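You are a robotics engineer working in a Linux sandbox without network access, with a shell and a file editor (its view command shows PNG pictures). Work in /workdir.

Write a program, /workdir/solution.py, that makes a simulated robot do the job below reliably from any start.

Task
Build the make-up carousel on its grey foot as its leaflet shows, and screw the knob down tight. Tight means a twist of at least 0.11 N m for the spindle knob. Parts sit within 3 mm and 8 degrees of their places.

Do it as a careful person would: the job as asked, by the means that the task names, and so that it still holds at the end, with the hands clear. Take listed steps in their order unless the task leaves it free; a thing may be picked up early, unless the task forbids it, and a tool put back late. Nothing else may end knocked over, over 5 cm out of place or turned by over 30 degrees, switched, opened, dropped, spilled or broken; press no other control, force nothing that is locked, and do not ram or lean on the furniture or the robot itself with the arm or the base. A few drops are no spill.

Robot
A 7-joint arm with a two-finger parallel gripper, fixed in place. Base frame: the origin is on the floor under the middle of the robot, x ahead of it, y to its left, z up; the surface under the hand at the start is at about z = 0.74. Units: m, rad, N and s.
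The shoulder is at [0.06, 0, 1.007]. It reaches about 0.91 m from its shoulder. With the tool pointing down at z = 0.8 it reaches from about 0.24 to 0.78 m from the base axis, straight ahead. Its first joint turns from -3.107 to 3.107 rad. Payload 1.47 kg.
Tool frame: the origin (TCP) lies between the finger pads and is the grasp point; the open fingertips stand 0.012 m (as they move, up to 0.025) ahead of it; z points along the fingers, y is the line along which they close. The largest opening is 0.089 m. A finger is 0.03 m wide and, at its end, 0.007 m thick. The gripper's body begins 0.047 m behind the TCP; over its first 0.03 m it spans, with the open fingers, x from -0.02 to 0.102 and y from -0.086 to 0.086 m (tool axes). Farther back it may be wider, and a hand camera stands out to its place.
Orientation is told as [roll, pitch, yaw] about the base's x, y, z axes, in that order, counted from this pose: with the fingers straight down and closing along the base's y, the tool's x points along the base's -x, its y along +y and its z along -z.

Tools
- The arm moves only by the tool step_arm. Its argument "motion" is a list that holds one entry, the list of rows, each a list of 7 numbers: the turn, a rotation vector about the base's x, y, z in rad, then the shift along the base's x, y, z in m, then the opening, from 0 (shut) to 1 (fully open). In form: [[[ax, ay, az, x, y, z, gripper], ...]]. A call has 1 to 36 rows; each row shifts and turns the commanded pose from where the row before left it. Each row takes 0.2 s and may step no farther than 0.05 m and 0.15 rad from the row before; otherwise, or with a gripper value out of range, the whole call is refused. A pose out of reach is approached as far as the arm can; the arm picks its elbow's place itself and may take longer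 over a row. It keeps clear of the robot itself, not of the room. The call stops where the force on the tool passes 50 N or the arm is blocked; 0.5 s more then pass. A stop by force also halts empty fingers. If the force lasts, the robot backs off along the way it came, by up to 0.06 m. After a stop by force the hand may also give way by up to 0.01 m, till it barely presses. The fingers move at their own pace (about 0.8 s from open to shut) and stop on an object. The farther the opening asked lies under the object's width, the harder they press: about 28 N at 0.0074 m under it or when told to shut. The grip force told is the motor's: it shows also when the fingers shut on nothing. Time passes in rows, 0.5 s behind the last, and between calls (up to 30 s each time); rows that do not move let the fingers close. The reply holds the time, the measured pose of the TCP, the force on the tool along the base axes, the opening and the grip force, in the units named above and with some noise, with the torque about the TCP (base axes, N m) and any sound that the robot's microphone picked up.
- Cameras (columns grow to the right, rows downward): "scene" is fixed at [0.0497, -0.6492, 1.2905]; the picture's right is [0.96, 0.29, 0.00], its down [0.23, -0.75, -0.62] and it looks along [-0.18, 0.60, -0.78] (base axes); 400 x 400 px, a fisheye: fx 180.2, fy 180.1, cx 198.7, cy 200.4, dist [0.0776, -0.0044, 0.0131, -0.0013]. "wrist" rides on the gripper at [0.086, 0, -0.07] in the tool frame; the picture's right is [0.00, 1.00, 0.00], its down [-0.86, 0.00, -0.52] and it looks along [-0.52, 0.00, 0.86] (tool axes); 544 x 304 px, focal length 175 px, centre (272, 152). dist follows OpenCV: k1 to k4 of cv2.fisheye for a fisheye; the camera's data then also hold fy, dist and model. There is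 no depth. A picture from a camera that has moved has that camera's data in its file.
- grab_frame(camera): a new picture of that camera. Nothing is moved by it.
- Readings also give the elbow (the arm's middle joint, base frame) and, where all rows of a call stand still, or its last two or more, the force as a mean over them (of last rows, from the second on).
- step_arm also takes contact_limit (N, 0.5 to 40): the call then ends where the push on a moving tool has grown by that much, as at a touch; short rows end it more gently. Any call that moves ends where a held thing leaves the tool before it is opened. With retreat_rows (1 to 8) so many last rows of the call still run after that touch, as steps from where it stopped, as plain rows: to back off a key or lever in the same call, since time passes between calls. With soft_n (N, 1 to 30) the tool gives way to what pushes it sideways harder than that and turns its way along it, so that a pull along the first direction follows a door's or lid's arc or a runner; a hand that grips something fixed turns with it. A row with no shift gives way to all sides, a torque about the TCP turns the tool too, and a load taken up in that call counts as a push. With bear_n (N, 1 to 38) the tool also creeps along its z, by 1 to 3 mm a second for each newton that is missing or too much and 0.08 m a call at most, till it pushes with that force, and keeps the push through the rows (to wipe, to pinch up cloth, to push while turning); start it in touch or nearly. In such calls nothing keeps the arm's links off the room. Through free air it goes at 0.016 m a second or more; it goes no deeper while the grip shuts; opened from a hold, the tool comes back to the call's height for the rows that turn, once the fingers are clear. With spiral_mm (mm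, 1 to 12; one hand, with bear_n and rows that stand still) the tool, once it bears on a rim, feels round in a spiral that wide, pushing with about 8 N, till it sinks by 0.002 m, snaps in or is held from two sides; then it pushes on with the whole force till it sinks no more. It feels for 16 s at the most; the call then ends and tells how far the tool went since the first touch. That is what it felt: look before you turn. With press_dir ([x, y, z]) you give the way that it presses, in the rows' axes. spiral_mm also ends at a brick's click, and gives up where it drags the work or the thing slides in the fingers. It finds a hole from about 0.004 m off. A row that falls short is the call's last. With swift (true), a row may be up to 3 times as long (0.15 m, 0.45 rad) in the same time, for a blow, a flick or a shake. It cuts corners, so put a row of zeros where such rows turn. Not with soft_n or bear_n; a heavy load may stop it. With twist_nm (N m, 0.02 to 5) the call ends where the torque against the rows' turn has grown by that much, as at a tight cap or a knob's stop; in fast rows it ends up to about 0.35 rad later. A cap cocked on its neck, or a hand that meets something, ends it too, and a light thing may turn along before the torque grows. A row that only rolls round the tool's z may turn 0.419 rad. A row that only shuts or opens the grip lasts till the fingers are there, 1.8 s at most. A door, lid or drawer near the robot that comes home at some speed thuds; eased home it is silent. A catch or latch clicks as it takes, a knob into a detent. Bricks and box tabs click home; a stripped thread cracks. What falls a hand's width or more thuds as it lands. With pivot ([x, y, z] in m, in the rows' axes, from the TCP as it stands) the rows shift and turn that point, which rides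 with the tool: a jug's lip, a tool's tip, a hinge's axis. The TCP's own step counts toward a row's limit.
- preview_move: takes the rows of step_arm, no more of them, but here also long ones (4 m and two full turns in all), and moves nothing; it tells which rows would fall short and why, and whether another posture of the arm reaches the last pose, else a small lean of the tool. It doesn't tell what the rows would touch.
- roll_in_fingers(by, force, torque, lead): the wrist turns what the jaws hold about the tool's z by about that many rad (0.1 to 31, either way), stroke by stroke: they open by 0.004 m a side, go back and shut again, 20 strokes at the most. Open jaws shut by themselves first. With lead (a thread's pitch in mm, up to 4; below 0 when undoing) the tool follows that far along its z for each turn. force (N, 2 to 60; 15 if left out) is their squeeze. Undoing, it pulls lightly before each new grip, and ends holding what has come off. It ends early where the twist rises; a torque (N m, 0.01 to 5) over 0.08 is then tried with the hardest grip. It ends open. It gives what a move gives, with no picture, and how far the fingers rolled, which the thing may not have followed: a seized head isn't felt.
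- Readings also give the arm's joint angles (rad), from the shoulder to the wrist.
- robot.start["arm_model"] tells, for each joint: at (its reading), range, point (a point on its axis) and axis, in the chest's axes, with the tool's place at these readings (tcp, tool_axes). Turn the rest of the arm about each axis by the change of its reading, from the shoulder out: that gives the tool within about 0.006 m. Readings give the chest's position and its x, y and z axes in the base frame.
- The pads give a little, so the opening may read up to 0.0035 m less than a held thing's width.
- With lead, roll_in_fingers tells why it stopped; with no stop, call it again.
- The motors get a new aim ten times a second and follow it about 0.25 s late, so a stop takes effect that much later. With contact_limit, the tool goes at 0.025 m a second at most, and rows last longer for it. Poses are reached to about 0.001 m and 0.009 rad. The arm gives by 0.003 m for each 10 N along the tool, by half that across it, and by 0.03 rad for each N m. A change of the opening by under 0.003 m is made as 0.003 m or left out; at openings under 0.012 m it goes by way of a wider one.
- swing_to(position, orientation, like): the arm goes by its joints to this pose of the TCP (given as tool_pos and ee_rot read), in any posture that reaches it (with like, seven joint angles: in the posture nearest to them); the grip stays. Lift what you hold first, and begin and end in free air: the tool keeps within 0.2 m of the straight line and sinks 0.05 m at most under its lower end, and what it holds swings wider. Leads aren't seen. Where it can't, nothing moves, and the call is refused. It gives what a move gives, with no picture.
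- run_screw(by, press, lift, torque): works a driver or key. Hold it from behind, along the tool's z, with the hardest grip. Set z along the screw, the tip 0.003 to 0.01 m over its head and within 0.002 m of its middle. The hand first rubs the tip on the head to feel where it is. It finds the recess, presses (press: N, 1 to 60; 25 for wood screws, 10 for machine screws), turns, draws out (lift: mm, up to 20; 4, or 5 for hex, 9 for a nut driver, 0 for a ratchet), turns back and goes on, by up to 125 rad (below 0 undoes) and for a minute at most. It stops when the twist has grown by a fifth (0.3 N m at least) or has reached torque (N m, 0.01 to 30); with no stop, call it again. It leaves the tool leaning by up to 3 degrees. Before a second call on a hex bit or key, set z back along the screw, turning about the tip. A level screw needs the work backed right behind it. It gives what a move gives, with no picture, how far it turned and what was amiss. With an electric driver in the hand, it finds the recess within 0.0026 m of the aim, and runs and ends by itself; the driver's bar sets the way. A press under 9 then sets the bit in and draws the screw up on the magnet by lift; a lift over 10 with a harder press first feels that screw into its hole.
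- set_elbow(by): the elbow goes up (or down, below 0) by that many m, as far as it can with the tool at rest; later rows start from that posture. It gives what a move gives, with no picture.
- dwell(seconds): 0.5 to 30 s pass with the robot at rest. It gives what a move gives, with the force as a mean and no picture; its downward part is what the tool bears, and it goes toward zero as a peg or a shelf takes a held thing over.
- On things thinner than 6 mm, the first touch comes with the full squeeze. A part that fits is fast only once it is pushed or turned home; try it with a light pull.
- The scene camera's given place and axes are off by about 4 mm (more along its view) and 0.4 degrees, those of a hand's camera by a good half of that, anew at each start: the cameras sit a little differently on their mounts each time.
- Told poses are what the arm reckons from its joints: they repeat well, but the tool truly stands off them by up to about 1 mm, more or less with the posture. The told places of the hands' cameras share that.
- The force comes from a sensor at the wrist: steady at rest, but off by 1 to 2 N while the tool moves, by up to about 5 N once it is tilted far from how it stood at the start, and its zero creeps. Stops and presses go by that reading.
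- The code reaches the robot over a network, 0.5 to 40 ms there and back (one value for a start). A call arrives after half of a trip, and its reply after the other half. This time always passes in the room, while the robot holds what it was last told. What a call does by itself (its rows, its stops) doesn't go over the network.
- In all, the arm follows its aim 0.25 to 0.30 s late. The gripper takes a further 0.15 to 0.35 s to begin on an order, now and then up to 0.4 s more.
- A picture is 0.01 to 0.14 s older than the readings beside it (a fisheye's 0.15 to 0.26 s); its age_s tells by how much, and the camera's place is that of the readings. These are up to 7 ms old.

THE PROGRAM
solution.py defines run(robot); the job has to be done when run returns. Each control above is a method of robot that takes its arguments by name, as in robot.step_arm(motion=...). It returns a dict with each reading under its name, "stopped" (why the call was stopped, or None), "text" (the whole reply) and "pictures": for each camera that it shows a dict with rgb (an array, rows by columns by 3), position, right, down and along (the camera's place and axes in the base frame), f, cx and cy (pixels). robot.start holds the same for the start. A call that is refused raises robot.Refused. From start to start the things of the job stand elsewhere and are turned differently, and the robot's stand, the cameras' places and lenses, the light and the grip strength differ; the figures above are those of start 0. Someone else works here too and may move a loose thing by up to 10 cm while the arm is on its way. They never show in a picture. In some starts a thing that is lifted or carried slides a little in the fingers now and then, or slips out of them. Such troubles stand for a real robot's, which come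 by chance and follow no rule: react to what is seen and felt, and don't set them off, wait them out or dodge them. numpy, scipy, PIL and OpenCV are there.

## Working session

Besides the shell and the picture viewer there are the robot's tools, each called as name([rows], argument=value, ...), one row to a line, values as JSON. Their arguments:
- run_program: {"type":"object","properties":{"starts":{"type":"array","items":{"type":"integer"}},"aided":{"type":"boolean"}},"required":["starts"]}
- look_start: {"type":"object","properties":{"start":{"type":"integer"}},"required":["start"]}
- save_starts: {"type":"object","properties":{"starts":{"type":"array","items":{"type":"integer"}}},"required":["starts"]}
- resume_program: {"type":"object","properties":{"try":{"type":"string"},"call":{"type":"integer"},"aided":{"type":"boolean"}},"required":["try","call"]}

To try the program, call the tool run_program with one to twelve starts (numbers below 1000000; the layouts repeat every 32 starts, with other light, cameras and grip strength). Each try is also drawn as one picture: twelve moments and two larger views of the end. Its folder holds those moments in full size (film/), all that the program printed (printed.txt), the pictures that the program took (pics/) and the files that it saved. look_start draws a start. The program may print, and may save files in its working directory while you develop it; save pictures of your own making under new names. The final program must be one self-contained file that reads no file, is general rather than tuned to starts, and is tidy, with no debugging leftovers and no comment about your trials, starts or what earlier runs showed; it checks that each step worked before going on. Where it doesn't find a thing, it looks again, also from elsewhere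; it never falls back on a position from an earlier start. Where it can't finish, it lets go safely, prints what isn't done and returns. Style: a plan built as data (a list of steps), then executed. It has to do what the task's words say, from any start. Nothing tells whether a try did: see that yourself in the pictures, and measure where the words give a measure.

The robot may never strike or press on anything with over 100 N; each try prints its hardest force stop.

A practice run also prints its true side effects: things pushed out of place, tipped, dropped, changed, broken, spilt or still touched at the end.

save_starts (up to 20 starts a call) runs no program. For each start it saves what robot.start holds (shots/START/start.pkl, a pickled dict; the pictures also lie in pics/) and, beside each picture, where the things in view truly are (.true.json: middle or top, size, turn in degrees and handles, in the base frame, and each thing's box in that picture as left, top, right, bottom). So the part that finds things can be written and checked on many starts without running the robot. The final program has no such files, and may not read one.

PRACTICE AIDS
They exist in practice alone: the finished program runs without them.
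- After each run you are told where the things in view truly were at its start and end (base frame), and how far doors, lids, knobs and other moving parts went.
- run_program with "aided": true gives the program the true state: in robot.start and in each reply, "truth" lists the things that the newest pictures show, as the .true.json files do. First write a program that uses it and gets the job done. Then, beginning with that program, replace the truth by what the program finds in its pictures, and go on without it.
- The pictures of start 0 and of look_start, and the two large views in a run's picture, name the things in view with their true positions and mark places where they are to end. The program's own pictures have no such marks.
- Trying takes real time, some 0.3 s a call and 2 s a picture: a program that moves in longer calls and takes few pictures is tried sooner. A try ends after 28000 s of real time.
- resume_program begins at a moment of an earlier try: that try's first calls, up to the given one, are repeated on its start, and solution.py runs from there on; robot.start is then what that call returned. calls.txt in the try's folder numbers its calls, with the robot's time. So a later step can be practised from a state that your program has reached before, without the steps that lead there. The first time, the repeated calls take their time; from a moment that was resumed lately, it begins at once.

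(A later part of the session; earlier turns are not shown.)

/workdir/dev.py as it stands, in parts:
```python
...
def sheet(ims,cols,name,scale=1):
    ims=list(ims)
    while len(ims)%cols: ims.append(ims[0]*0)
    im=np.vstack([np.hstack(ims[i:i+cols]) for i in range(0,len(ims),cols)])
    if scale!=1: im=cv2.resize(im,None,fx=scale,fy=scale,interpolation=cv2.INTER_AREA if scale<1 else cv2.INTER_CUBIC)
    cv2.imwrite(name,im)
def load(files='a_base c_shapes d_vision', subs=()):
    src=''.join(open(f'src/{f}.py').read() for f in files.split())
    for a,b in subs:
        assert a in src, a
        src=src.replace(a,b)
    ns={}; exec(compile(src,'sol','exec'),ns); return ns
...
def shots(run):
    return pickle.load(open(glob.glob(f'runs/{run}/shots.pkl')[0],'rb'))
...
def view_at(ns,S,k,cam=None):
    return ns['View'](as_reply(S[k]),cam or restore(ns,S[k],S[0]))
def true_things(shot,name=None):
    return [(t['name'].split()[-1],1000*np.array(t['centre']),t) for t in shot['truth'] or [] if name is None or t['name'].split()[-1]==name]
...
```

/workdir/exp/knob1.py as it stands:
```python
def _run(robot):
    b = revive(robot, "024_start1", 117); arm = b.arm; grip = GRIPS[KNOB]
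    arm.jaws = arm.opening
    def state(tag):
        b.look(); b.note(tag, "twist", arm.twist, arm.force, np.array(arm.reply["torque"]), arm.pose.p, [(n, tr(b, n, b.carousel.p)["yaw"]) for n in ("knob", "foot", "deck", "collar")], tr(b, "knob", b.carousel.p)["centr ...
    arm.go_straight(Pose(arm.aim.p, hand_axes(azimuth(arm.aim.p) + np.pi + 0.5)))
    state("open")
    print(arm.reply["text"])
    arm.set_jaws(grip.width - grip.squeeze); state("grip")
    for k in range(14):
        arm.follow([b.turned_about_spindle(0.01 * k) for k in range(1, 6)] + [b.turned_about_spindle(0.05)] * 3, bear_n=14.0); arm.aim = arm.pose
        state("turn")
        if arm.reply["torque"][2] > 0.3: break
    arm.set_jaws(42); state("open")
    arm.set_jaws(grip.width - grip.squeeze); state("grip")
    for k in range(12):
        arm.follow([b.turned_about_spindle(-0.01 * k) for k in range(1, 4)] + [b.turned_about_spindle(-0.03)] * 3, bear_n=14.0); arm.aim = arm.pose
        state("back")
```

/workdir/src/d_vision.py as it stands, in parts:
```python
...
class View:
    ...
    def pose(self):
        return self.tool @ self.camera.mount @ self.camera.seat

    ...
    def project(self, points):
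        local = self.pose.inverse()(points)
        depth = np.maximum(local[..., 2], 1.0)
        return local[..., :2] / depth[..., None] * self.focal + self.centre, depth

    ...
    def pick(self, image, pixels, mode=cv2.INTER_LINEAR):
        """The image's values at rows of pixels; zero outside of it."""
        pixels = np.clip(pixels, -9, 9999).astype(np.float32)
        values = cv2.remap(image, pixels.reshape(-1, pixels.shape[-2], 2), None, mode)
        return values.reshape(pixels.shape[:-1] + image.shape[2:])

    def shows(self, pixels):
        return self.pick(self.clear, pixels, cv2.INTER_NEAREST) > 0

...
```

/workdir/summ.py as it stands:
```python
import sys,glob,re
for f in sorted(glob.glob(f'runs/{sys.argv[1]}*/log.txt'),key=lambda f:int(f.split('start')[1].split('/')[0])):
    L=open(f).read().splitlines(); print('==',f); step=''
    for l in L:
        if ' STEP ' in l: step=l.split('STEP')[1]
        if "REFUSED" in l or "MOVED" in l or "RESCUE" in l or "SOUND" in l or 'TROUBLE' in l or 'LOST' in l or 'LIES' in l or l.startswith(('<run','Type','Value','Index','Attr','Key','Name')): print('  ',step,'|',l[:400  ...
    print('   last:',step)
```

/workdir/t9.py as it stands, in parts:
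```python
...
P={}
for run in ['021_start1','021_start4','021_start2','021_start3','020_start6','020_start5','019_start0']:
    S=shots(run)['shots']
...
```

run_program(starts=[0,2,27,14], aided=true)

```text
start 0: the program ran to its end; ended at 1189 s after 850 calls; force stops 0; side effects: cs column is still touched; picture: runs/028_start0/film.png
truly, at the start (base frame, m): carousel foot middle [0.451, -0.114, 0.812], turned -179.0 degrees; turntable dish middle [0.329, 0.072, 0.752], turned -173.0 degrees; grooved column middle [0.469, -0.54, 0.785], turned 91.0 degrees; dish divider middle [0.515, -0.335, 0.775], turned -180.0 degrees; dish divider middle [0.515, -0.375, 0.775], turned -180.0 degrees; dish divider middle [0.515, -0.415, 0.775], turned -180.0 degrees; dish divider middle [0.515, -0.455, 0.775], turned -180.0 degrees; cup deck middle [0.519, 0.053, 0.748], turned -92.0 degrees; brush cup middle [0.445, -0.262, 0.762], turned -164.0 degrees; brush cup middle [0.286, -0.587, 0.762], turned 48.0 degrees; brush cup middle [0.554, -0.221, 0.762], turned 180.0 degrees; brush cup middle [0.421, -0.358, 0.762], turned -134.0 degrees; bearing ball middle [0.294, -0.1, 0.748], turned -92.0 degrees; bearing ball middle [0.389, -0.462, 0.748], turned -108.0 degrees; bearing ball middle [0.29, -0.155, 0.748], turned -34.0 degrees; bearing ball middle [0.368, -0.405, 0.748], turned 172.0 degrees
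truly, at the end (base frame, m): carousel foot middle [0.389, -0.171, 0.812], turned -175.0 degrees; turntable dish middle [0.389, -0.171, 0.78], turned 132.0 degrees; grooved column middle [0.395, -0.174, 1.017], turned 108.0 degrees; dish divider middle [0.515, -0.335, 0.775], turned -180.0 degrees; dish divider middle [0.515, -0.375, 0.775], turned -180.0 degrees; dish divider middle [0.515, -0.415, 0.775], turned -180.0 degrees; dish divider middle [0.515, -0.455, 0.775], turned -180.0 degrees; cup deck middle [0.519, 0.053, 0.748], turned -92.0 degrees; brush cup middle [0.394, -0.215, 0.794], turned -172.0 degrees; brush cup middle [0.286, -0.587, 0.762], turned 48.0 degrees; brush cup middle [0.554, -0.221, 0.762], turned 180.0 degrees; brush cup middle [0.421, -0.358, 0.762], turned -134.0 degrees; spindle collar middle [0.574, -0.119, 0.745], turned -163.0 degrees; spindle knob middle [0.335, -0.499, 0.753], turned -25.0 degrees; ball block middle [0.26, -0.37, 0.746], turned -90.0 degrees; divider block middle [0.515, -0.395, 0.748], turned -90.0 degrees
not done: column over the spindle

start 2: the program ran to its end; ended at 287 s after 222 calls; force stops 0; side effects: none; picture: runs/028_start2/film.png
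truly, at the start (base frame, m): carousel foot middle [0.521, 0.416, 0.812], turned -86.0 degrees; turntable dish middle [0.414, 0.611, 0.752], turned -93.0 degrees; grooved column middle [0.47, 0.104, 0.785], turned -179.0 degrees; dish divider middle [0.615, 0.295, 0.775], turned 174.0 degrees; dish divider middle [0.611, 0.255, 0.775], turned 174.0 degrees; dish divider middle [0.606, 0.215, 0.775], turned 174.0 degrees; dish divider middle [0.602, 0.175, 0.775], turned 174.0 degrees; cup deck middle [0.641, 0.607, 0.748], turned -178.0 degrees; brush cup middle [0.535, 0.038, 0.762], turned -159.0 degrees; brush cup middle [0.721, 0.085, 0.762], turned -66.0 degrees; brush cup middle [0.45, 0.291, 0.762], turned -66.0 degrees; brush cup middle [0.423, 0.174, 0.762], turned -159.0 degrees; bearing ball middle [0.524, 0.145, 0.748], turned -48.0 degrees; bearing ball middle [0.506, 0.253, 0.748], turned -23.0 degrees; bearing ball middle [0.411, 0.227, 0.748], turned -41.0 degrees; bearing ball middle [0.35, 0.043, 0.748], turned 90.0 degrees
truly, at the end (base frame, m): carousel foot middle [0.521, 0.416, 0.812], turned -86.0 degrees; turntable dish middle [0.414, 0.611, 0.752], turned -93.0 degrees; grooved column middle [0.47, 0.104, 0.785], turned -179.0 degrees; dish divider middle [0.615, 0.295, 0.775], turned 174.0 degrees; dish divider middle [0.611, 0.255, 0.775], turned 174.0 degrees; dish divider middle [0.606, 0.215, 0.775], turned 174.0 degrees; dish divider middle [0.602, 0.175, 0.775], turned 174.0 degrees; cup deck middle [0.641, 0.607, 0.748], turned -178.0 degrees; brush cup middle [0.535, 0.038, 0.762], turned -159.0 degrees; brush cup middle [0.721, 0.085, 0.762], turned -66.0 degrees; brush cup middle [0.45, 0.291, 0.762], turned -66.0 degrees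; brush cup middle [0.423, 0.174, 0.762], turned -159.0 degrees; bearing ball middle [0.506, 0.253, 0.748], turned -23.0 degrees; bearing ball middle [0.411, 0.227, 0.748], turned -41.0 degrees; bearing ball middle [0.35, 0.043, 0.748], turned 90.0 degrees; bearing ball middle [0.487, 0.206, 0.748], turned -92.0 degrees
not done: ball 2 into its seat

start 27: the program ran to its end; ended at 1387 s after 987 calls; force stops 0; side effects: cs fin0 is still touched; picture: runs/028_start27/film.png
truly, at the start (base frame, m): carousel foot middle [0.22, 0.562, 0.812], turned -94.0 degrees; turntable dish middle [0.012, 0.414, 0.752], turned -2.0 degrees; grooved column middle [0.546, 0.73, 0.785], turned 42.0 degrees; dish divider middle [0.381, 0.618, 0.775], turned -89.0 degrees; dish divider middle [0.421, 0.618, 0.775], turned -89.0 degrees; dish divider middle [0.461, 0.619, 0.775], turned -89.0 degrees; dish divider middle [0.501, 0.62, 0.775], turned -89.0 degrees; cup deck middle [0.035, 0.607, 0.748], turned -98.0 degrees; brush cup middle [0.417, 0.418, 0.762], turned 42.0 degrees; brush cup middle [0.501, 0.428, 0.762], turned -69.0 degrees; brush cup middle [0.297, 0.677, 0.762], turned -178.0 degrees; brush cup middle [0.562, 0.506, 0.762], turned 149.0 degrees; bearing ball middle [0.161, 0.338, 0.748], turned 80.0 degrees; bearing ball middle [0.451, 0.484, 0.748], turned 142.0 degrees; bearing ball middle [0.216, 0.395, 0.748], turned 169.0 degrees; bearing ball middle [0.162, 0.431, 0.748], turned -150.0 degrees
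truly, at the end (base frame, m): carousel foot middle [0.22, 0.562, 0.812], turned -94.0 degrees; turntable dish middle [0.22, 0.562, 0.78], turned -19.0 degrees; grooved column middle [0.221, 0.562, 0.817], turned 30.0 degrees; dish divider middle [0.165, 0.367, 1.026], turned -106.0 degrees; dish divider middle [0.421, 0.618, 0.775], turned -89.0 degrees; dish divider middle [0.461, 0.619, 0.775], turned -89.0 degrees; dish divider middle [0.501, 0.62, 0.775], turned -89.0 degrees; cup deck middle [0.035, 0.607, 0.748], turned -98.0 degrees; brush cup middle [0.417, 0.418, 0.762], turned 42.0 degrees; brush cup middle [0.501, 0.428, 0.762], turned -69.0 degrees; brush cup middle [0.234, 0.612, 0.79], turned -19.0 degrees; brush cup middle [0.562, 0.506, 0.762], turned 149.0 degrees; spindle collar middle [0.585, 0.636, 0.745], turned -175.0 degrees; spindle knob middle [0.335, 0.454, 0.753], turned 130.0 degrees; ball block middle [0.42, 0.36, 0.746], turned 0.0 degrees
not done: divider 1 into its groove

start 14: the program ran to its end; ended at 359 s after 283 calls; force stops 0; side effects: none; picture: runs/028_start14/film.png
truly, at the start (base frame, m): carousel foot middle [0.379, -0.156, 0.812], turned 87.0 degrees; turntable dish middle [0.307, 0.046, 0.752], turned -89.0 degrees; grooved column middle [0.386, -0.291, 0.785], turned -23.0 degrees; dish divider middle [0.482, -0.309, 0.775], turned -169.0 degrees; dish divider middle [0.49, -0.348, 0.775], turned -169.0 degrees; dish divider middle [0.498, -0.387, 0.775], turned -169.0 degrees; dish divider middle [0.505, -0.426, 0.775], turned -169.0 degrees; cup deck middle [0.533, 0.046, 0.748], turned -92.0 degrees; brush cup middle [0.323, -0.472, 0.762], turned -165.0 degrees; brush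 cup middle [0.343, -0.385, 0.762], turned -52.0 degrees; brush cup middle [0.617, -0.417, 0.762], turned 105.0 degrees; brush cup middle [0.28, -0.598, 0.762], turned -170.0 degrees; bearing ball middle [0.523, -0.079, 0.748], turned 138.0 degrees; bearing ball middle [0.485, -0.079, 0.748], turned 165.0 degrees; bearing ball middle [0.212, -0.103, 0.748], turned 129.0 degrees; bearing ball middle [0.288, -0.528, 0.748], turned -93.0 degrees
truly, at the end (base frame, m): carousel foot middle [0.379, -0.156, 0.812], turned 87.0 degrees; turntable dish middle [0.307, 0.046, 0.752], turned -89.0 degrees; grooved column middle [0.386, -0.291, 0.785], turned -23.0 degrees; dish divider middle [0.482, -0.309, 0.775], turned -169.0 degrees; dish divider middle [0.49, -0.348, 0.775], turned -169.0 degrees; dish divider middle [0.498, -0.387, 0.775], turned -169.0 degrees; dish divider middle [0.505, -0.426, 0.775], turned -169.0 degrees; cup deck middle [0.533, 0.046, 0.748], turned -92.0 degrees; brush cup middle [0.323, -0.472, 0.762], turned -165.0 degrees; brush cup middle [0.343, -0.385, 0.762], turned -52.0 degrees; brush cup middle [0.617, -0.417, 0.762], turned 105.0 degrees; brush cup middle [0.28, -0.598, 0.762], turned -170.0 degrees; bearing ball middle [0.381, -0.108, 0.76], turned 101.0 degrees; bearing ball middle [0.421, -0.134, 0.76], turned 90.0 degrees; bearing ball middle [0.337, -0.178, 0.76], turned -2.0 degrees; bearing ball middle [0.377, -0.204, 0.76], turned -137.0 degrees
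truly, parts that move: light switch rocker turns from -7 (shut) to 7 (open) degrees: 7 at the start, 7 to 7 on the way, 7 at the end
not done: ball 6 into its seat
```

```bash
cd /workdir; python3 summ.py 028
```

```text
== runs/028_start0/log.txt
    find the foot and the parts | [67 #15 c50] TROUBLE the foot does not show clearly || []
    ball 5 into its seat | [349 #76 c265] RESCUE ball [ 321. -364.  740.] r[0.0, 0.0, 0.0] -> ball [ 290. -155.  740.] r[0.0, 0.0, -0.0]
    ball 5 into its seat | [349 #76 c265] TROUBLE the hand cannot get at the ball || []
    ball 5 into its seat | [401 #88 c305] RESCUE ball [ 321. -364.  740.] r[0.0, 0.0, 0.0] -> ball [ 290. -155.  740.] r[0.0, 0.0, -0.0]
    ball 5 into its seat | [401 #88 c305] TROUBLE the hand cannot get at the ball || []
    dish over the spindle | [530 #114 c396] RESCUE dish [0. 0. 0.] r[0.0, 0.0, 0.0] -> dish [329.  72. 740.] r[0.0, 0.0, -0.0]
    dish over the spindle | [532 #115 c398] RESCUE dish [0. 0. 0.] r[0.0, 0.0, 0.0] -> dish [329.  72. 740.] r[0.0, 0.0, -0.0]
    column over the spindle | [584 #122 c435] RESCUE column [0. 0. 0.] r[0.0, 0.0, 0.0] -> column [ 469. -540.  740.] r[0.0, 0.0, 1.588]
    column over the spindle | [805 #131 c582] TROUBLE the column does not go in || []
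    column over the spindle | [1002 #139 c716] TROUBLE the column does not go in || []
    column over the spindle | [1186 #147 c846] TROUBLE the column does not go in || []
   last:  column over the spindle
== runs/028_start2/log.txt
    ball 1 into its seat |    REFUSED swing_to [0.43 0.01 0.94] it found no way there; nothing moved
    ball 2 into its seat | [151 #27 c106] RESCUE ball [372. 477. 740.] r[0.0, 0.0, 0.0] -> ball [411. 227. 740.] r[0.0, 0.0, -0.0]
    ball 2 into its seat | [151 #27 c106] TROUBLE the hand cannot get at the ball || []
    ball 2 into its seat | [198 #39 c145] RESCUE ball [372. 477. 740.] r[0.0, 0.0, 0.0] -> ball [411. 227. 740.] r[0.0, 0.0, -0.0]
    ball 2 into its seat | [198 #39 c145] TROUBLE the hand cannot get at the ball || []
    ball 2 into its seat | [245 #51 c184] RESCUE ball [372. 477. 740.] r[0.0, 0.0, 0.0] -> ball [411. 227. 740.] r[0.0, 0.0, -0.0]
    ball 2 into its seat | [245 #51 c184] TROUBLE the hand cannot get at the ball || []
   last:  ball 2 into its seat
== runs/028_start14/log.txt
    ball 6 into its seat | [240 #50 c177] TROUBLE no ball is to be seen || []
    ball 6 into its seat | [280 #61 c212] TROUBLE no ball is to be seen || []
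    ball 6 into its seat | [315 #72 c246] TROUBLE no ball is to be seen || []
   last:  ball 6 into its seat
== runs/028_start27/log.txt
    find the foot and the parts |    REFUSED swing_to [-0.15  0.32  1.07] it found no way there; nothing moved
    ball 2 into its seat | [154 #28 c105] RESCUE ball [160. 334. 740.] r[0.0, 0.0, 0.0] -> ball [161. 338. 740.] r[0.0, 0.0, 0.0]
    dish over the spindle | [318 #62 c229] RESCUE dish [0. 0. 0.] r[0.0, 0.0, 0.0] -> dish [ 12. 414. 740.] r[0.0, 0.0, -0.0]
    dish over the spindle | [320 #63 c231] RESCUE dish [0. 0. 0.] r[0.0, 0.0, 0.0] -> dish [ 12. 414. 740.] r[0.0, 0.0, -0.0]
    column over the spindle |    REFUSED swing_to [0.22 0.56 1.01] it found no way there; nothing moved
    column over the spindle | [519 #79 c387] TROUBLE the column does not go in || ['stops so far: 9']
    column over the spindle |    REFUSED swing_to [0.22 0.56 1.  ] it found no way there; nothing moved
    column over the spindle |    REFUSED swing_to [0.22 0.56 1.01] it found no way there; nothing moved
    divider 1 into its groove | [846 #96 c612] TROUBLE the divider does not go in || ['stops so far: 9']
    divider 1 into its groove | [1114 #106 c798] TROUBLE the divider does not go in || ['stops so far: 9']
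    divider 1 into its groove | [1381 #116 c983] TROUBLE the divider does not go in || ['stops so far: 9']
   last:  divider 1 into its groove
```

```bash
cd /workdir && grep -v "elbow\|level" runs/028_start0/log.txt | cut -c1-150 | sed -n '1,22p;/STEP dish/,/TROUBLE/p'; echo; grep -v "elbow\|level" runs/028_start27/log.txt | cut -c1-150 | sed -n '1,12p;/STEP dish/,/STEP divider/p' | head -70
```

```text
[0 #0 c1] STEP find the foot and the parts
[67 #15 c50] carousel [ 445.78 -130.75  740.  ] r[-0.0, -0.0, 0.709] 0.12 | err [55.8 41.3  0. ] yaw -23 tilt 0
[67 #15 c50] TROUBLE the foot does not show clearly || []
[187 #44 c144] carousel [ 390.92 -172.13  740.  ] r[-0.0, -0.0, 0.067] 0.62 | err [ 0.9 -0.1 -0. ] yaw -0 tilt 0
[187 #44 c144] STEP make room round the foot
[196 #45 c148] sight cup [ 445.27 -262.51  740.  ] r[-0.0, -0.0, 0.001] 0.78 | err [ 0.3 -0.5  0.5] yaw 0 tilt 0
[198 #46 c150] sight cup [ 445.13 -262.53  740.  ] r[-0.0, -0.0, -0.027] 0.66 | err [ 0.1 -0.5  0.5] yaw 0 tilt 0
[204 #47 c154] gripped cup [-0.01 -0.07 49.2 ] r[3.034, -0.813, 0.006] 0.55 | err [ 0.8 -0.  -0.5] yaw 0 tilt 0
[219 #47 c161] STEP ball 1 into its seat
[234 #50 c172] seat cost 0.66
[242 #52 c177] carousel [ 390.9  -171.99  740.  ] r[-0.0, -0.0, 0.067] 0.55 | err [ 0.9  0.  -0. ] yaw -0 tilt 0
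[249 #53 c183] lowered 11.30
[252 #54 c186] seated view | err [0.8 0.2 0. ] yaw 0 tilt 34
[252 #54 c186] STEP ball 2 into its seat
[268 #57 c197] seat cost 0.51
[275 #59 c202] carousel [ 390.97 -171.98  740.  ] r[-0.0, -0.0, 0.069] 0.57 | err [ 1.  0. -0.] yaw -0 tilt 0
[282 #60 c208] lowered 11.40
[285 #61 c211] seated view | err [ 1.1  0.1 -0. ] yaw 0 tilt 23
[285 #61 c211] STEP ball 3 into its seat
[300 #64 c222] seat cost 0.35
[306 #66 c227] carousel [ 390.82 -172.07  740.  ] r[-0.0, -0.0, 0.068] 0.52 | err [ 0.8 -0.1 -0. ] yaw -0 tilt 0
[313 #67 c233] lowered 11.90
[521 #113 c391] STEP dish over the spindle
[530 #114 c396] RESCUE dish [0. 0. 0.] r[0.0, 0.0, 0.0] -> dish [329.  72. 740.] r[0.0, 0.0, -0.0]
[532 #115 c398] RESCUE dish [0. 0. 0.] r[0.0, 0.0, 0.0] -> dish [329.  72. 740.] r[0.0, 0.0, -0.0]
[538 #116 c402] gripped dish [ 0.63 82.82 31.58] r[-3.033, -0.816, -0.0] 0.61 | err [ 0.1  0.4 -0.1] yaw 0 tilt 0
[539 #116 c403] seat cost 0.03
[539 #117 c404] hold dish [ 0.6  82.96 32.12] r[-3.032, -0.816, -0.001] 0.44 | err [ 0.1  0.3 -0. ] yaw 0 tilt 1
[546 #118 c409] hold dish [ 0.44 83.   31.87] r[3.031, 0.815, 0.01] 0.37 | err [-0.3 -0.2  0.9] yaw 0 tilt 1
[546 #118 c409] carousel [ 390.96 -172.51  740.  ] r[-0.0, -0.0, 0.068] 0.34 | err [ 1.  -0.5 -0. ] yaw -0 tilt 0
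[550 #119 c413] hold dish [ 0.51 82.83 31.84] r[3.033, 0.816, 0.008] 0.36 | err [-0.3 -0.6  0.5] yaw 0 tilt 1
[568 #119 c423] lowered -0.20
[575 #120 c429] carousel [ 391.1  -172.42  740.  ] r[-0.0, -0.0, 0.188] 0.62 | err [ 1.1 -0.4 -0. ] yaw 7 tilt 0
[575 #120 c429] seated dish [ 0.01 -0.02 -0.13] r[-0.0, -0.002, -0.0] 0.70 | err [ 0.1 -0.4 -0. ] yaw 0 tilt 0
[575 #120 c429] STEP column over the spindle
[583 #121 c433] sight column [ 468.76 -540.53  740.  ] r[-0.0, -0.0, 1.581] 0.58 | err [-0.2 -0.5  0.5] yaw -0 tilt 0
[584 #122 c435] RESCUE column [0. 0. 0.] r[0.0, 0.0, 0.0] -> column [ 469. -540.  740.] r[0.0, 0.0, 1.588]
[592 #123 c439] gripped column [-15.47   0.06  83.72] r[-1.147, 2.712, -0.124] 0.43 | err [-0.2 -0.5  0.5] yaw -0 tilt 0
[593 #123 c440] seat cost 0.32
[593 #124 c441] hold column [-15.65   0.14  84.08] r[-1.147, 2.715, -0.124] 0.50 | err [ 0.7 -0.1 -0.2] yaw -0 tilt 0
[600 #125 c445] hold column [-15.43   0.04  85.39] r[-1.133, 2.728, -0.115] 0.55 | err [ 0.2 -0.7  2.5] yaw 0 tilt 0
[600 #125 c445] carousel [ 391.34 -172.56  740.  ] r[-0.0, -0.0, 0.248] 0.52 | err [ 1.3 -0.6 -0. ] yaw 10 tilt 0
[604 #126 c449] hold column [-15.22   0.07  84.89] r[-1.136, 2.728, -0.116] 0.53 | err [-0.2  0.2  3.4] yaw -0 tilt 0
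[634 #126 c469] lowered 3.50
[640 #127 c473] hold column [-16.16   0.12  84.18] r[-1.131, 2.717, -0.125] 0.52 | err [ 0.4 -0.7  2.9] yaw -0 tilt 0
[665 #127 c489] lowered 3.80
[671 #128 c493] hold column [-15.61   0.07  84.79] r[-1.133, 2.725, -0.118] 0.52 | err [ 0.5 -0.5  3.1] yaw -0 tilt 0
[693 #128 c507] lowered 3.80
[699 #129 c511] hold column [-15.6    0.1   85.28] r[-1.136, 2.726, -0.119] 0.57 | err [-0.1 -0.1  2.3] yaw -0 tilt 0
[735 #129 c537] lowered 3.80
[741 #130 c541] hold column [-15.81  -0.    85.39] r[-1.134, 2.724, -0.118] 0.54 | err [ 0.3 -0.5  2.1] yaw -0 tilt 0
[766 #130 c557] lowered 3.60
[772 #131 c561] hold column [-15.58   0.    85.24] r[-1.135, 2.725, -0.117] 0.53 | err [-0.  -0.5  1.8] yaw -0 tilt 0
[802 #131 c581] lowered 3.40
[805 #131 c582] TROUBLE the column does not go in || []

[0 #0 c1] STEP find the foot and the parts
   REFUSED swing_to [-0.15  0.32  1.07] it found no way there; nothing moved
[66 #16 c55] carousel [219.99 561.9  740.  ] r[-0.0, 0.0, 0.461] 0.66 | err [-0.  -0.1 -0. ] yaw 0 tilt 0
[66 #16 c55] STEP make room round the foot
[82 #17 c60] sight cup [297.36 677.   740.  ] r[-0.0, 0.0, -0.014] 0.73 | err [ 0.4 -0.   0.5] yaw 0 tilt 0
[84 #18 c62] sight cup [297.54 676.77 740.  ] r[0.0, 0.0, -0.088] 0.66 | err [ 0.5 -0.2  0.5] yaw 0 tilt 0
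[90 #19 c66] gripped cup [ 8.23  0.02 51.01] r[2.392, -1.814, -0.254] 0.48 | err [-0.  -0.5 -0.5] yaw 0 tilt 0
[112 #19 c74] STEP ball 1 into its seat
[127 #22 c85] seat cost 0.62
[134 #24 c90] carousel [219.94 561.97 740.  ] r[-0.0, 0.0, 0.462] 0.57 | err [-0.1 -0.  -0. ] yaw 0 tilt 0
[141 #25 c96] lowered 12.10
[144 #26 c99] seated view | err [-1.1  0.4 -0. ] yaw 0 tilt 34
[312 #61 c225] STEP dish over the spindle
[318 #62 c229] RESCUE dish [0. 0. 0.] r[0.0, 0.0, 0.0] -> dish [ 12. 414. 740.] r[0.0, 0.0, -0.0]
[320 #63 c231] RESCUE dish [0. 0. 0.] r[0.0, 0.0, 0.0] -> dish [ 12. 414. 740.] r[0.0, 0.0, -0.0]
[326 #64 c235] gripped dish [ -0.46 -82.5   31.24] r[-2.225, -2.217, -0.006] 0.64 | err [ 0.1  0.1 -0.1] yaw 0 tilt 0
[327 #64 c236] seat cost 0.31
[327 #65 c237] hold dish [ -0.58 -82.94  31.9 ] r[2.219, 2.214, 0.015] 0.38 | err [-0.  -0.6  0.7] yaw 0 tilt 1
[332 #66 c241] hold dish [ -0.55 -82.76  32.2 ] r[2.218, 2.213, 0.009] 0.39 | err [-0.3 -0.3 -0.5] yaw 0 tilt 1
[332 #66 c241] carousel [219.61 562.39 740.  ] r[-0.0, 0.0, 0.462] 0.42 | err [-0.4  0.4 -0. ] yaw 0 tilt 0
[336 #67 c245] hold dish [ -0.51 -82.92  32.45] r[2.22, 2.214, 0.008] 0.39 | err [-0.4 -0.5 -0.1] yaw 0 tilt 1
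[354 #67 c255] lowered -0.20
[362 #68 c261] carousel [219.71 563.04 740.  ] r[-0.0, 0.0, 0.462] 0.62 | err [-0.3  1.  -0. ] yaw 0 tilt 0
[362 #68 c261] seated dish [ 0.1  -0.15 -0.97] r[-0.004, -0.0, 0.0] 0.71 | err [-0.3  0.  -0. ] yaw 0 tilt 0
[362 #68 c261] STEP column over the spindle
[370 #69 c265] sight column [546.48 729.98 740.  ] r[-0.0, -0.0, 0.728] 0.49 | err [ 0.5 -0.   0.5] yaw -0 tilt 0
[371 #70 c267] sight column [546.42 729.85 740.  ] r[-0.0, -0.0, 0.727] 0.44 | err [ 0.4 -0.1  0.5] yaw -0 tilt 0
[378 #71 c271] gripped column [-65.61  -0.21  51.52] r[2.491, 0.669, 1.326] 0.57 | err [0.1 0.2 0.5] yaw -0 tilt 0
[380 #71 c272] seat cost 0.35
[380 #72 c273] hold column [-65.94  -0.33  51.95] r[2.493, 0.671, 1.326] 0.60 | err [ 0.2 -0.  -0.1] yaw -0 tilt 0
   REFUSED swing_to [0.22 0.56 1.01] it found no way there; nothing moved
[387 #73 c278] hold column [-65.62  -0.21  52.21] r[2.496, 0.67, 1.32] 0.56 | err [-0.1 -0.5 -0.2] yaw 0 tilt 0
[387 #73 c278] carousel [220.27 561.76 740.  ] r[-0.0, 0.0, 0.582] 0.65 | err [ 0.3 -0.2 -0. ] yaw 7 tilt 0
[391 #74 c282] hold column [-65.5    0.07  52.33] r[2.497, 0.667, 1.316] 0.56 | err [ 0.2 -0.6 -0.6] yaw -0 tilt 0
[409 #74 c296] lowered 70.90
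[413 #75 c300] hold column [-66.16  -0.14  51.72] r[2.486, 0.669, 1.33] 0.57 | err [ 0.5 -0.4 -0.6] yaw -0 tilt 1
[430 #75 c314] lowered 69.40
[435 #76 c318] hold column [-66.18  -0.15  51.71] r[2.486, 0.669, 1.33] 0.56 | err [ 0.1 -0.3 -1.4] yaw 0 tilt 0
[452 #76 c332] lowered 71.70
[456 #77 c336] hold column [-66.72  -0.14  51.1 ] r[2.473, 0.668, 1.345] 0.62 | err [ 0.6 -0.6 -0.5] yaw 0 tilt 1
[473 #77 c350] lowered 74.20
[477 #78 c354] hold column [-65.52   0.33  52.38] r[2.494, 0.669, 1.309] 0.57 | err [-0.2 -0.9 -1.2] yaw 0 tilt 0
[495 #78 c368] lowered 68.50
[499 #79 c372] hold column [-66.46   0.21  51.38] r[2.476, 0.666, 1.333] 0.58 | err [ 0.  -0.6 -0.5] yaw 0 tilt 1
[517 #79 c386] lowered 65.60
[519 #79 c387] TROUBLE the column does not go in || ['stops so far: 9']
[519 #79 c387] seat cost 0.33
[519 #80 c388] hold column [-65.96   0.08  51.78] r[2.487, 0.668, 1.324] 0.57 | err [-0.1 -0.1 -0.5] yaw 0 tilt 0
   REFUSED swing_to [0.22 0.56 1.  ] it found no way there; nothing moved
   REFUSED swing_to [0.22 0.56 1.01] it found no way there; nothing moved
[523 #81 c394] hold column [-66.04   0.09  51.79] r[2.486, 0.668, 1.324] 0.57 | err [-0.   0.1 -0.7] yaw 0 tilt 1
[523 #81 c394] carousel [220.27 562.09 740.  ] r[-0.0, 0.0, 0.702] 0.68 | err [ 0.3  0.1 -0. ] yaw 14 tilt 0
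[527 #82 c398] hold column [-66.02   0.23  51.74] r[2.485, 0.668, 1.323] 0.58 | err [ 0.  -0.5 -1.1] yaw -0 tilt 0
[545 #82 c408] lowered -0.50
[559 #83 c416] carousel [220.29 562.34 740.  ] r[0.0, 0.0, 0.687] 0.72 | err [ 0.3  0.3 -0. ] yaw 13 tilt 0
[559 #83 c416] seated column [-0.16 -0.52 -0.43] r[-0.0, 0.002, 0.02] 0.72 | err [-0.7  0.3  0.5] yaw -1 tilt 0
[559 #83 c416] STEP divider 1 into its groove
```

View /workdir/runs/028_start0/film.png

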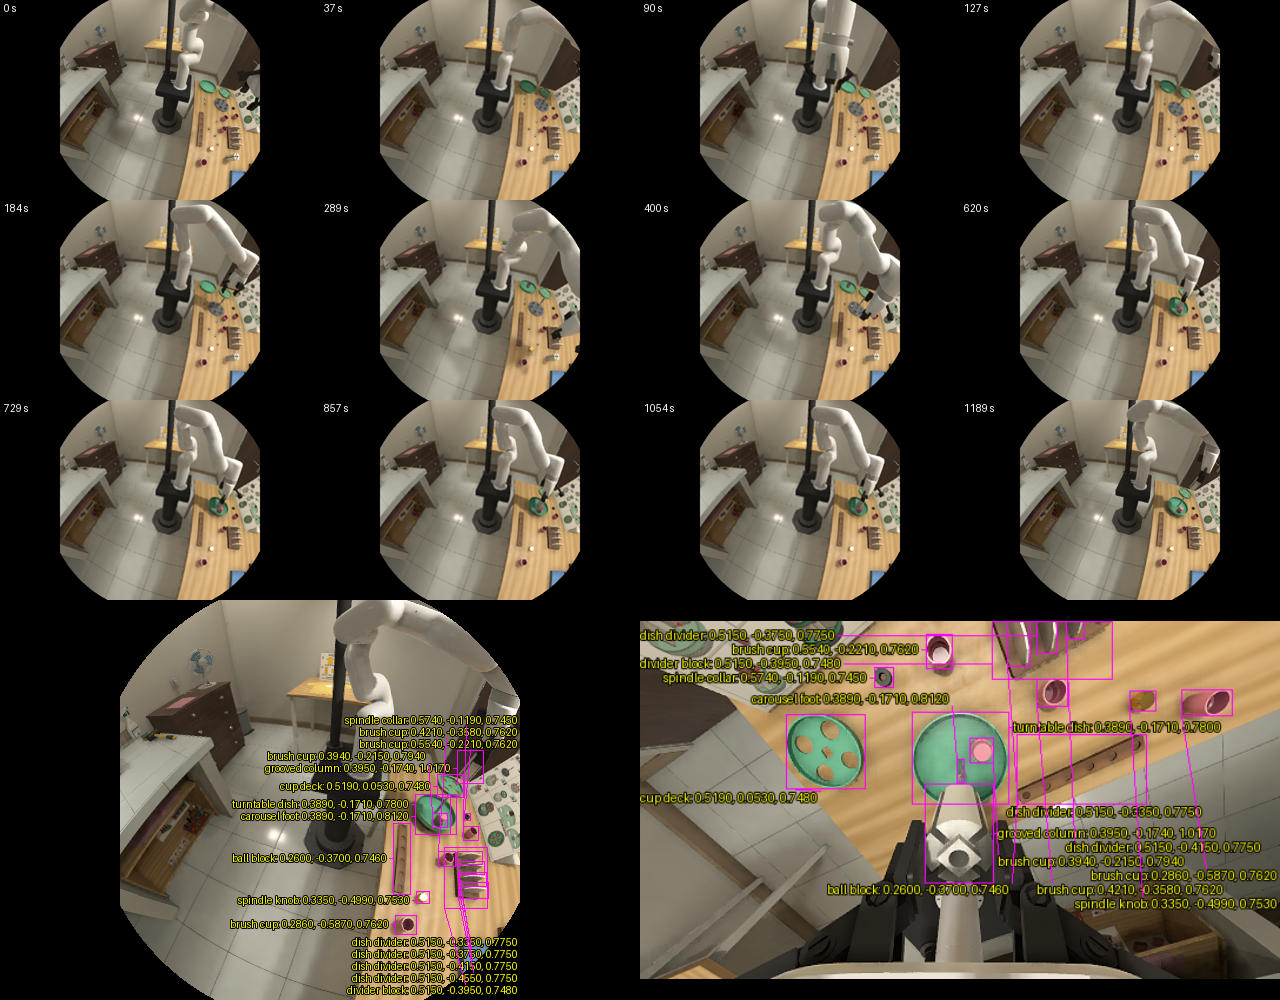

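```bash
cd /workdir && grep -v "elbow" runs/028_start27/log.txt | cut -c1-120 | sed -n '/STEP column/,/STEP divider/p' | grep "level\|lowered" | sed -n '1,22p;50,70p'; echo;  grep -v "elbow" runs/028_start0/log.txt | cut -c1-120 | sed -n '/STEP column/,$p' | grep "level\|lowered" | head -12; grep -h MOVED runs/02[01]*/log.txt | cut -c1-170
```

```text
[395 #74 c284]   level 105 True 104.70 [ 0.23  0.   -0.11]
[398 #74 c286]   level 90 True 89.60 [ 0.15 -0.16  0.13]
[401 #74 c288]   level 26 False 75.00 [ 0.25 -0.05 -0.21]
[403 #74 c290]   level 26 False 73.00 [ 0.05  0.1  -0.12]
[405 #74 c292]   level 26 False 70.90 [ 0.18 -0.04  0.18]
[407 #74 c294]   level 26 False 70.90 [ 0.17 -0.03  0.19]
[409 #74 c296]   level 26 False 70.90 [ 0.17 -0.02  0.21]
[409 #74 c296] lowered 70.90
[416 #75 c302]   level 105 True 105.10 [-0.06 -0.15 -0.24]
[420 #75 c304]   level 90 True 89.50 [-0.11 -0.11 -0.07]
[423 #75 c306]   level 26 False 69.80 [-0.13  0.04  0.05]
[424 #75 c308]   level 26 False 69.80 [-0.17  0.07  0.05]
[426 #75 c310]   level 26 False 69.60 [-0.08 -0.23 -0.2 ]
[428 #75 c312]   level 26 False 69.50 [-0.18 -0.29 -0.05]
[430 #75 c314]   level 26 False 69.40 [-0.16 -0.17  0.14]
[430 #75 c314] lowered 69.40
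[438 #76 c320]   level 105 True 105.10 [ 0.06 -0.1  -0.02]
[441 #76 c322]   level 90 True 89.70 [-0.2  -0.06 -0.02]
[444 #76 c324]   level 26 False 73.60 [-0.13 -0.06  0.01]
[446 #76 c326]   level 26 False 71.60 [-0.01 -0.1   0.3 ]
[448 #76 c328]   level 26 False 71.70 [ 0.01 -0.19  0.3 ]
[450 #76 c330]   level 26 False 71.70 [ 0.01 -0.19  0.3 ]
[534 #82 c402]   level 90 True 89.30 [-0.01  0.04  0.18]
[539 #82 c404]   level 26 True 25.30 [0.33 0.   0.23]
[541 #82 c406]   level 24 True 23.20 [-0.07 -0.04 -0.03]
[545 #82 c408]   level -1.00 True -0.50 [ 0.6  -0.92  3.22]
[545 #82 c408] lowered -0.50

[607 #126 c451]   level 105 True 104.80 [-0.13 -0.03  0.01]
[610 #126 c453]   level 90 False 103.30 [-0.03 -0.1  -0.04]
[612 #126 c455]   level 90 False 102.90 [-0.13 -0.1  -0.01]
[616 #126 c457]   level 90 True 90.00 [-0.09 -0.09  0.07]
[620 #126 c459]   level 26 True 25.60 [-0.2  -0.07 -0.29]
[622 #126 c461]   level 24 True 24.10 [-0.49  0.19  1.  ]
[627 #126 c463]   level -1.00 False 3.90 [-0.09 -0.08  1.12]
[629 #126 c465]   level -1.00 False 3.90 [-0.14 -0.07  1.16]
[632 #126 c467]   level -1.00 False 3.80 [-0.27  0.    1.33]
[634 #126 c469]   level -1.00 True 3.50 [-4.76  2.31 11.05]
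[634 #126 c469] lowered 3.50
[643 #127 c475]   level 105 True 104.60 [ 0.22 -0.02  0.15]
[80 #17 c58] MOVED knob [669.65 493.45 740.  ] r[-0.0, 0.0, 0.0] -> knob [662. 409. 740.] r[0.0, 0.0, -0.0]
[72 #15 c52] MOVED ball [407. 395. 740.] r[0.0, 0.0, 0.0] -> ball [339. 467. 740.] r[0.0, 0.0, 0.0]
[114 #19 c74] MOVED ball [456. 365. 740.] r[0.0, 0.0, 0.0] -> ball [407. 395. 740.] r[0.0, 0.0, 0.0]
[132 #21 c83] MOVED ball [407. 395. 740.] r[0.0, 0.0, 0.0] -> ball [456. 365. 740.] r[0.0, 0.0, 0.0]
[134 #22 c85] MOVED ball [339. 467. 740.] r[0.0, 0.0, 0.0] -> ball [407. 395. 740.] r[0.0, 0.0, 0.0]
```

```bash
cd /workdir
cat > t13.py <<'E'
import dev,numpy as np,cv2,glob
ns=dev.load()
rows=[]
for run in ['028_start0','028_start2','028_start14','028_start27','024_start1','021_start4','021_start3','020_start5','020_start6']:
    S=dev.shots(run)['shots']; C=[]
    for k,x in enumerate(S[:70]):
        if not x['truth'] or not x['state']: continue
        v=None
        for n,c,t in dev.true_things(x,'ball'):
            if c[2]>758: continue
            v=v or dev.view_at(ns,S,k); u,d=v.project(c[None]); u=u[0]; r=8*175/d[0]
            if not v.shows(u[None])[0]: continue
            h=3*r; M=np.array([[44/h,0,44-44/h*u[0]],[0,44/h,44-44/h*u[1]]])
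            C.append((np.linalg.norm(c-v.pose.p),cv2.warpAffine(v.rgb[...,::-1],M,(88,88),flags=cv2.INTER_CUBIC)))
    C.sort(key=lambda x:x[0]); D=np.array([c[0] for c in C]); pick=[]
    for d in (140,150,160,170,185,220,250,260,270,280,330,400,430,460,500,560):
        i=np.argmin(np.abs(D-d)); im=C[i][1].copy(); cv2.putText(im,'%d'%D[i],(2,10),0,.35,(0,0,255)); D[i]=1e5; pick.append(im)
    rows+=pick
dev.sheet(rows,16,'v/a.png')
E
python3 t13.py
```

```text
(no output)
```

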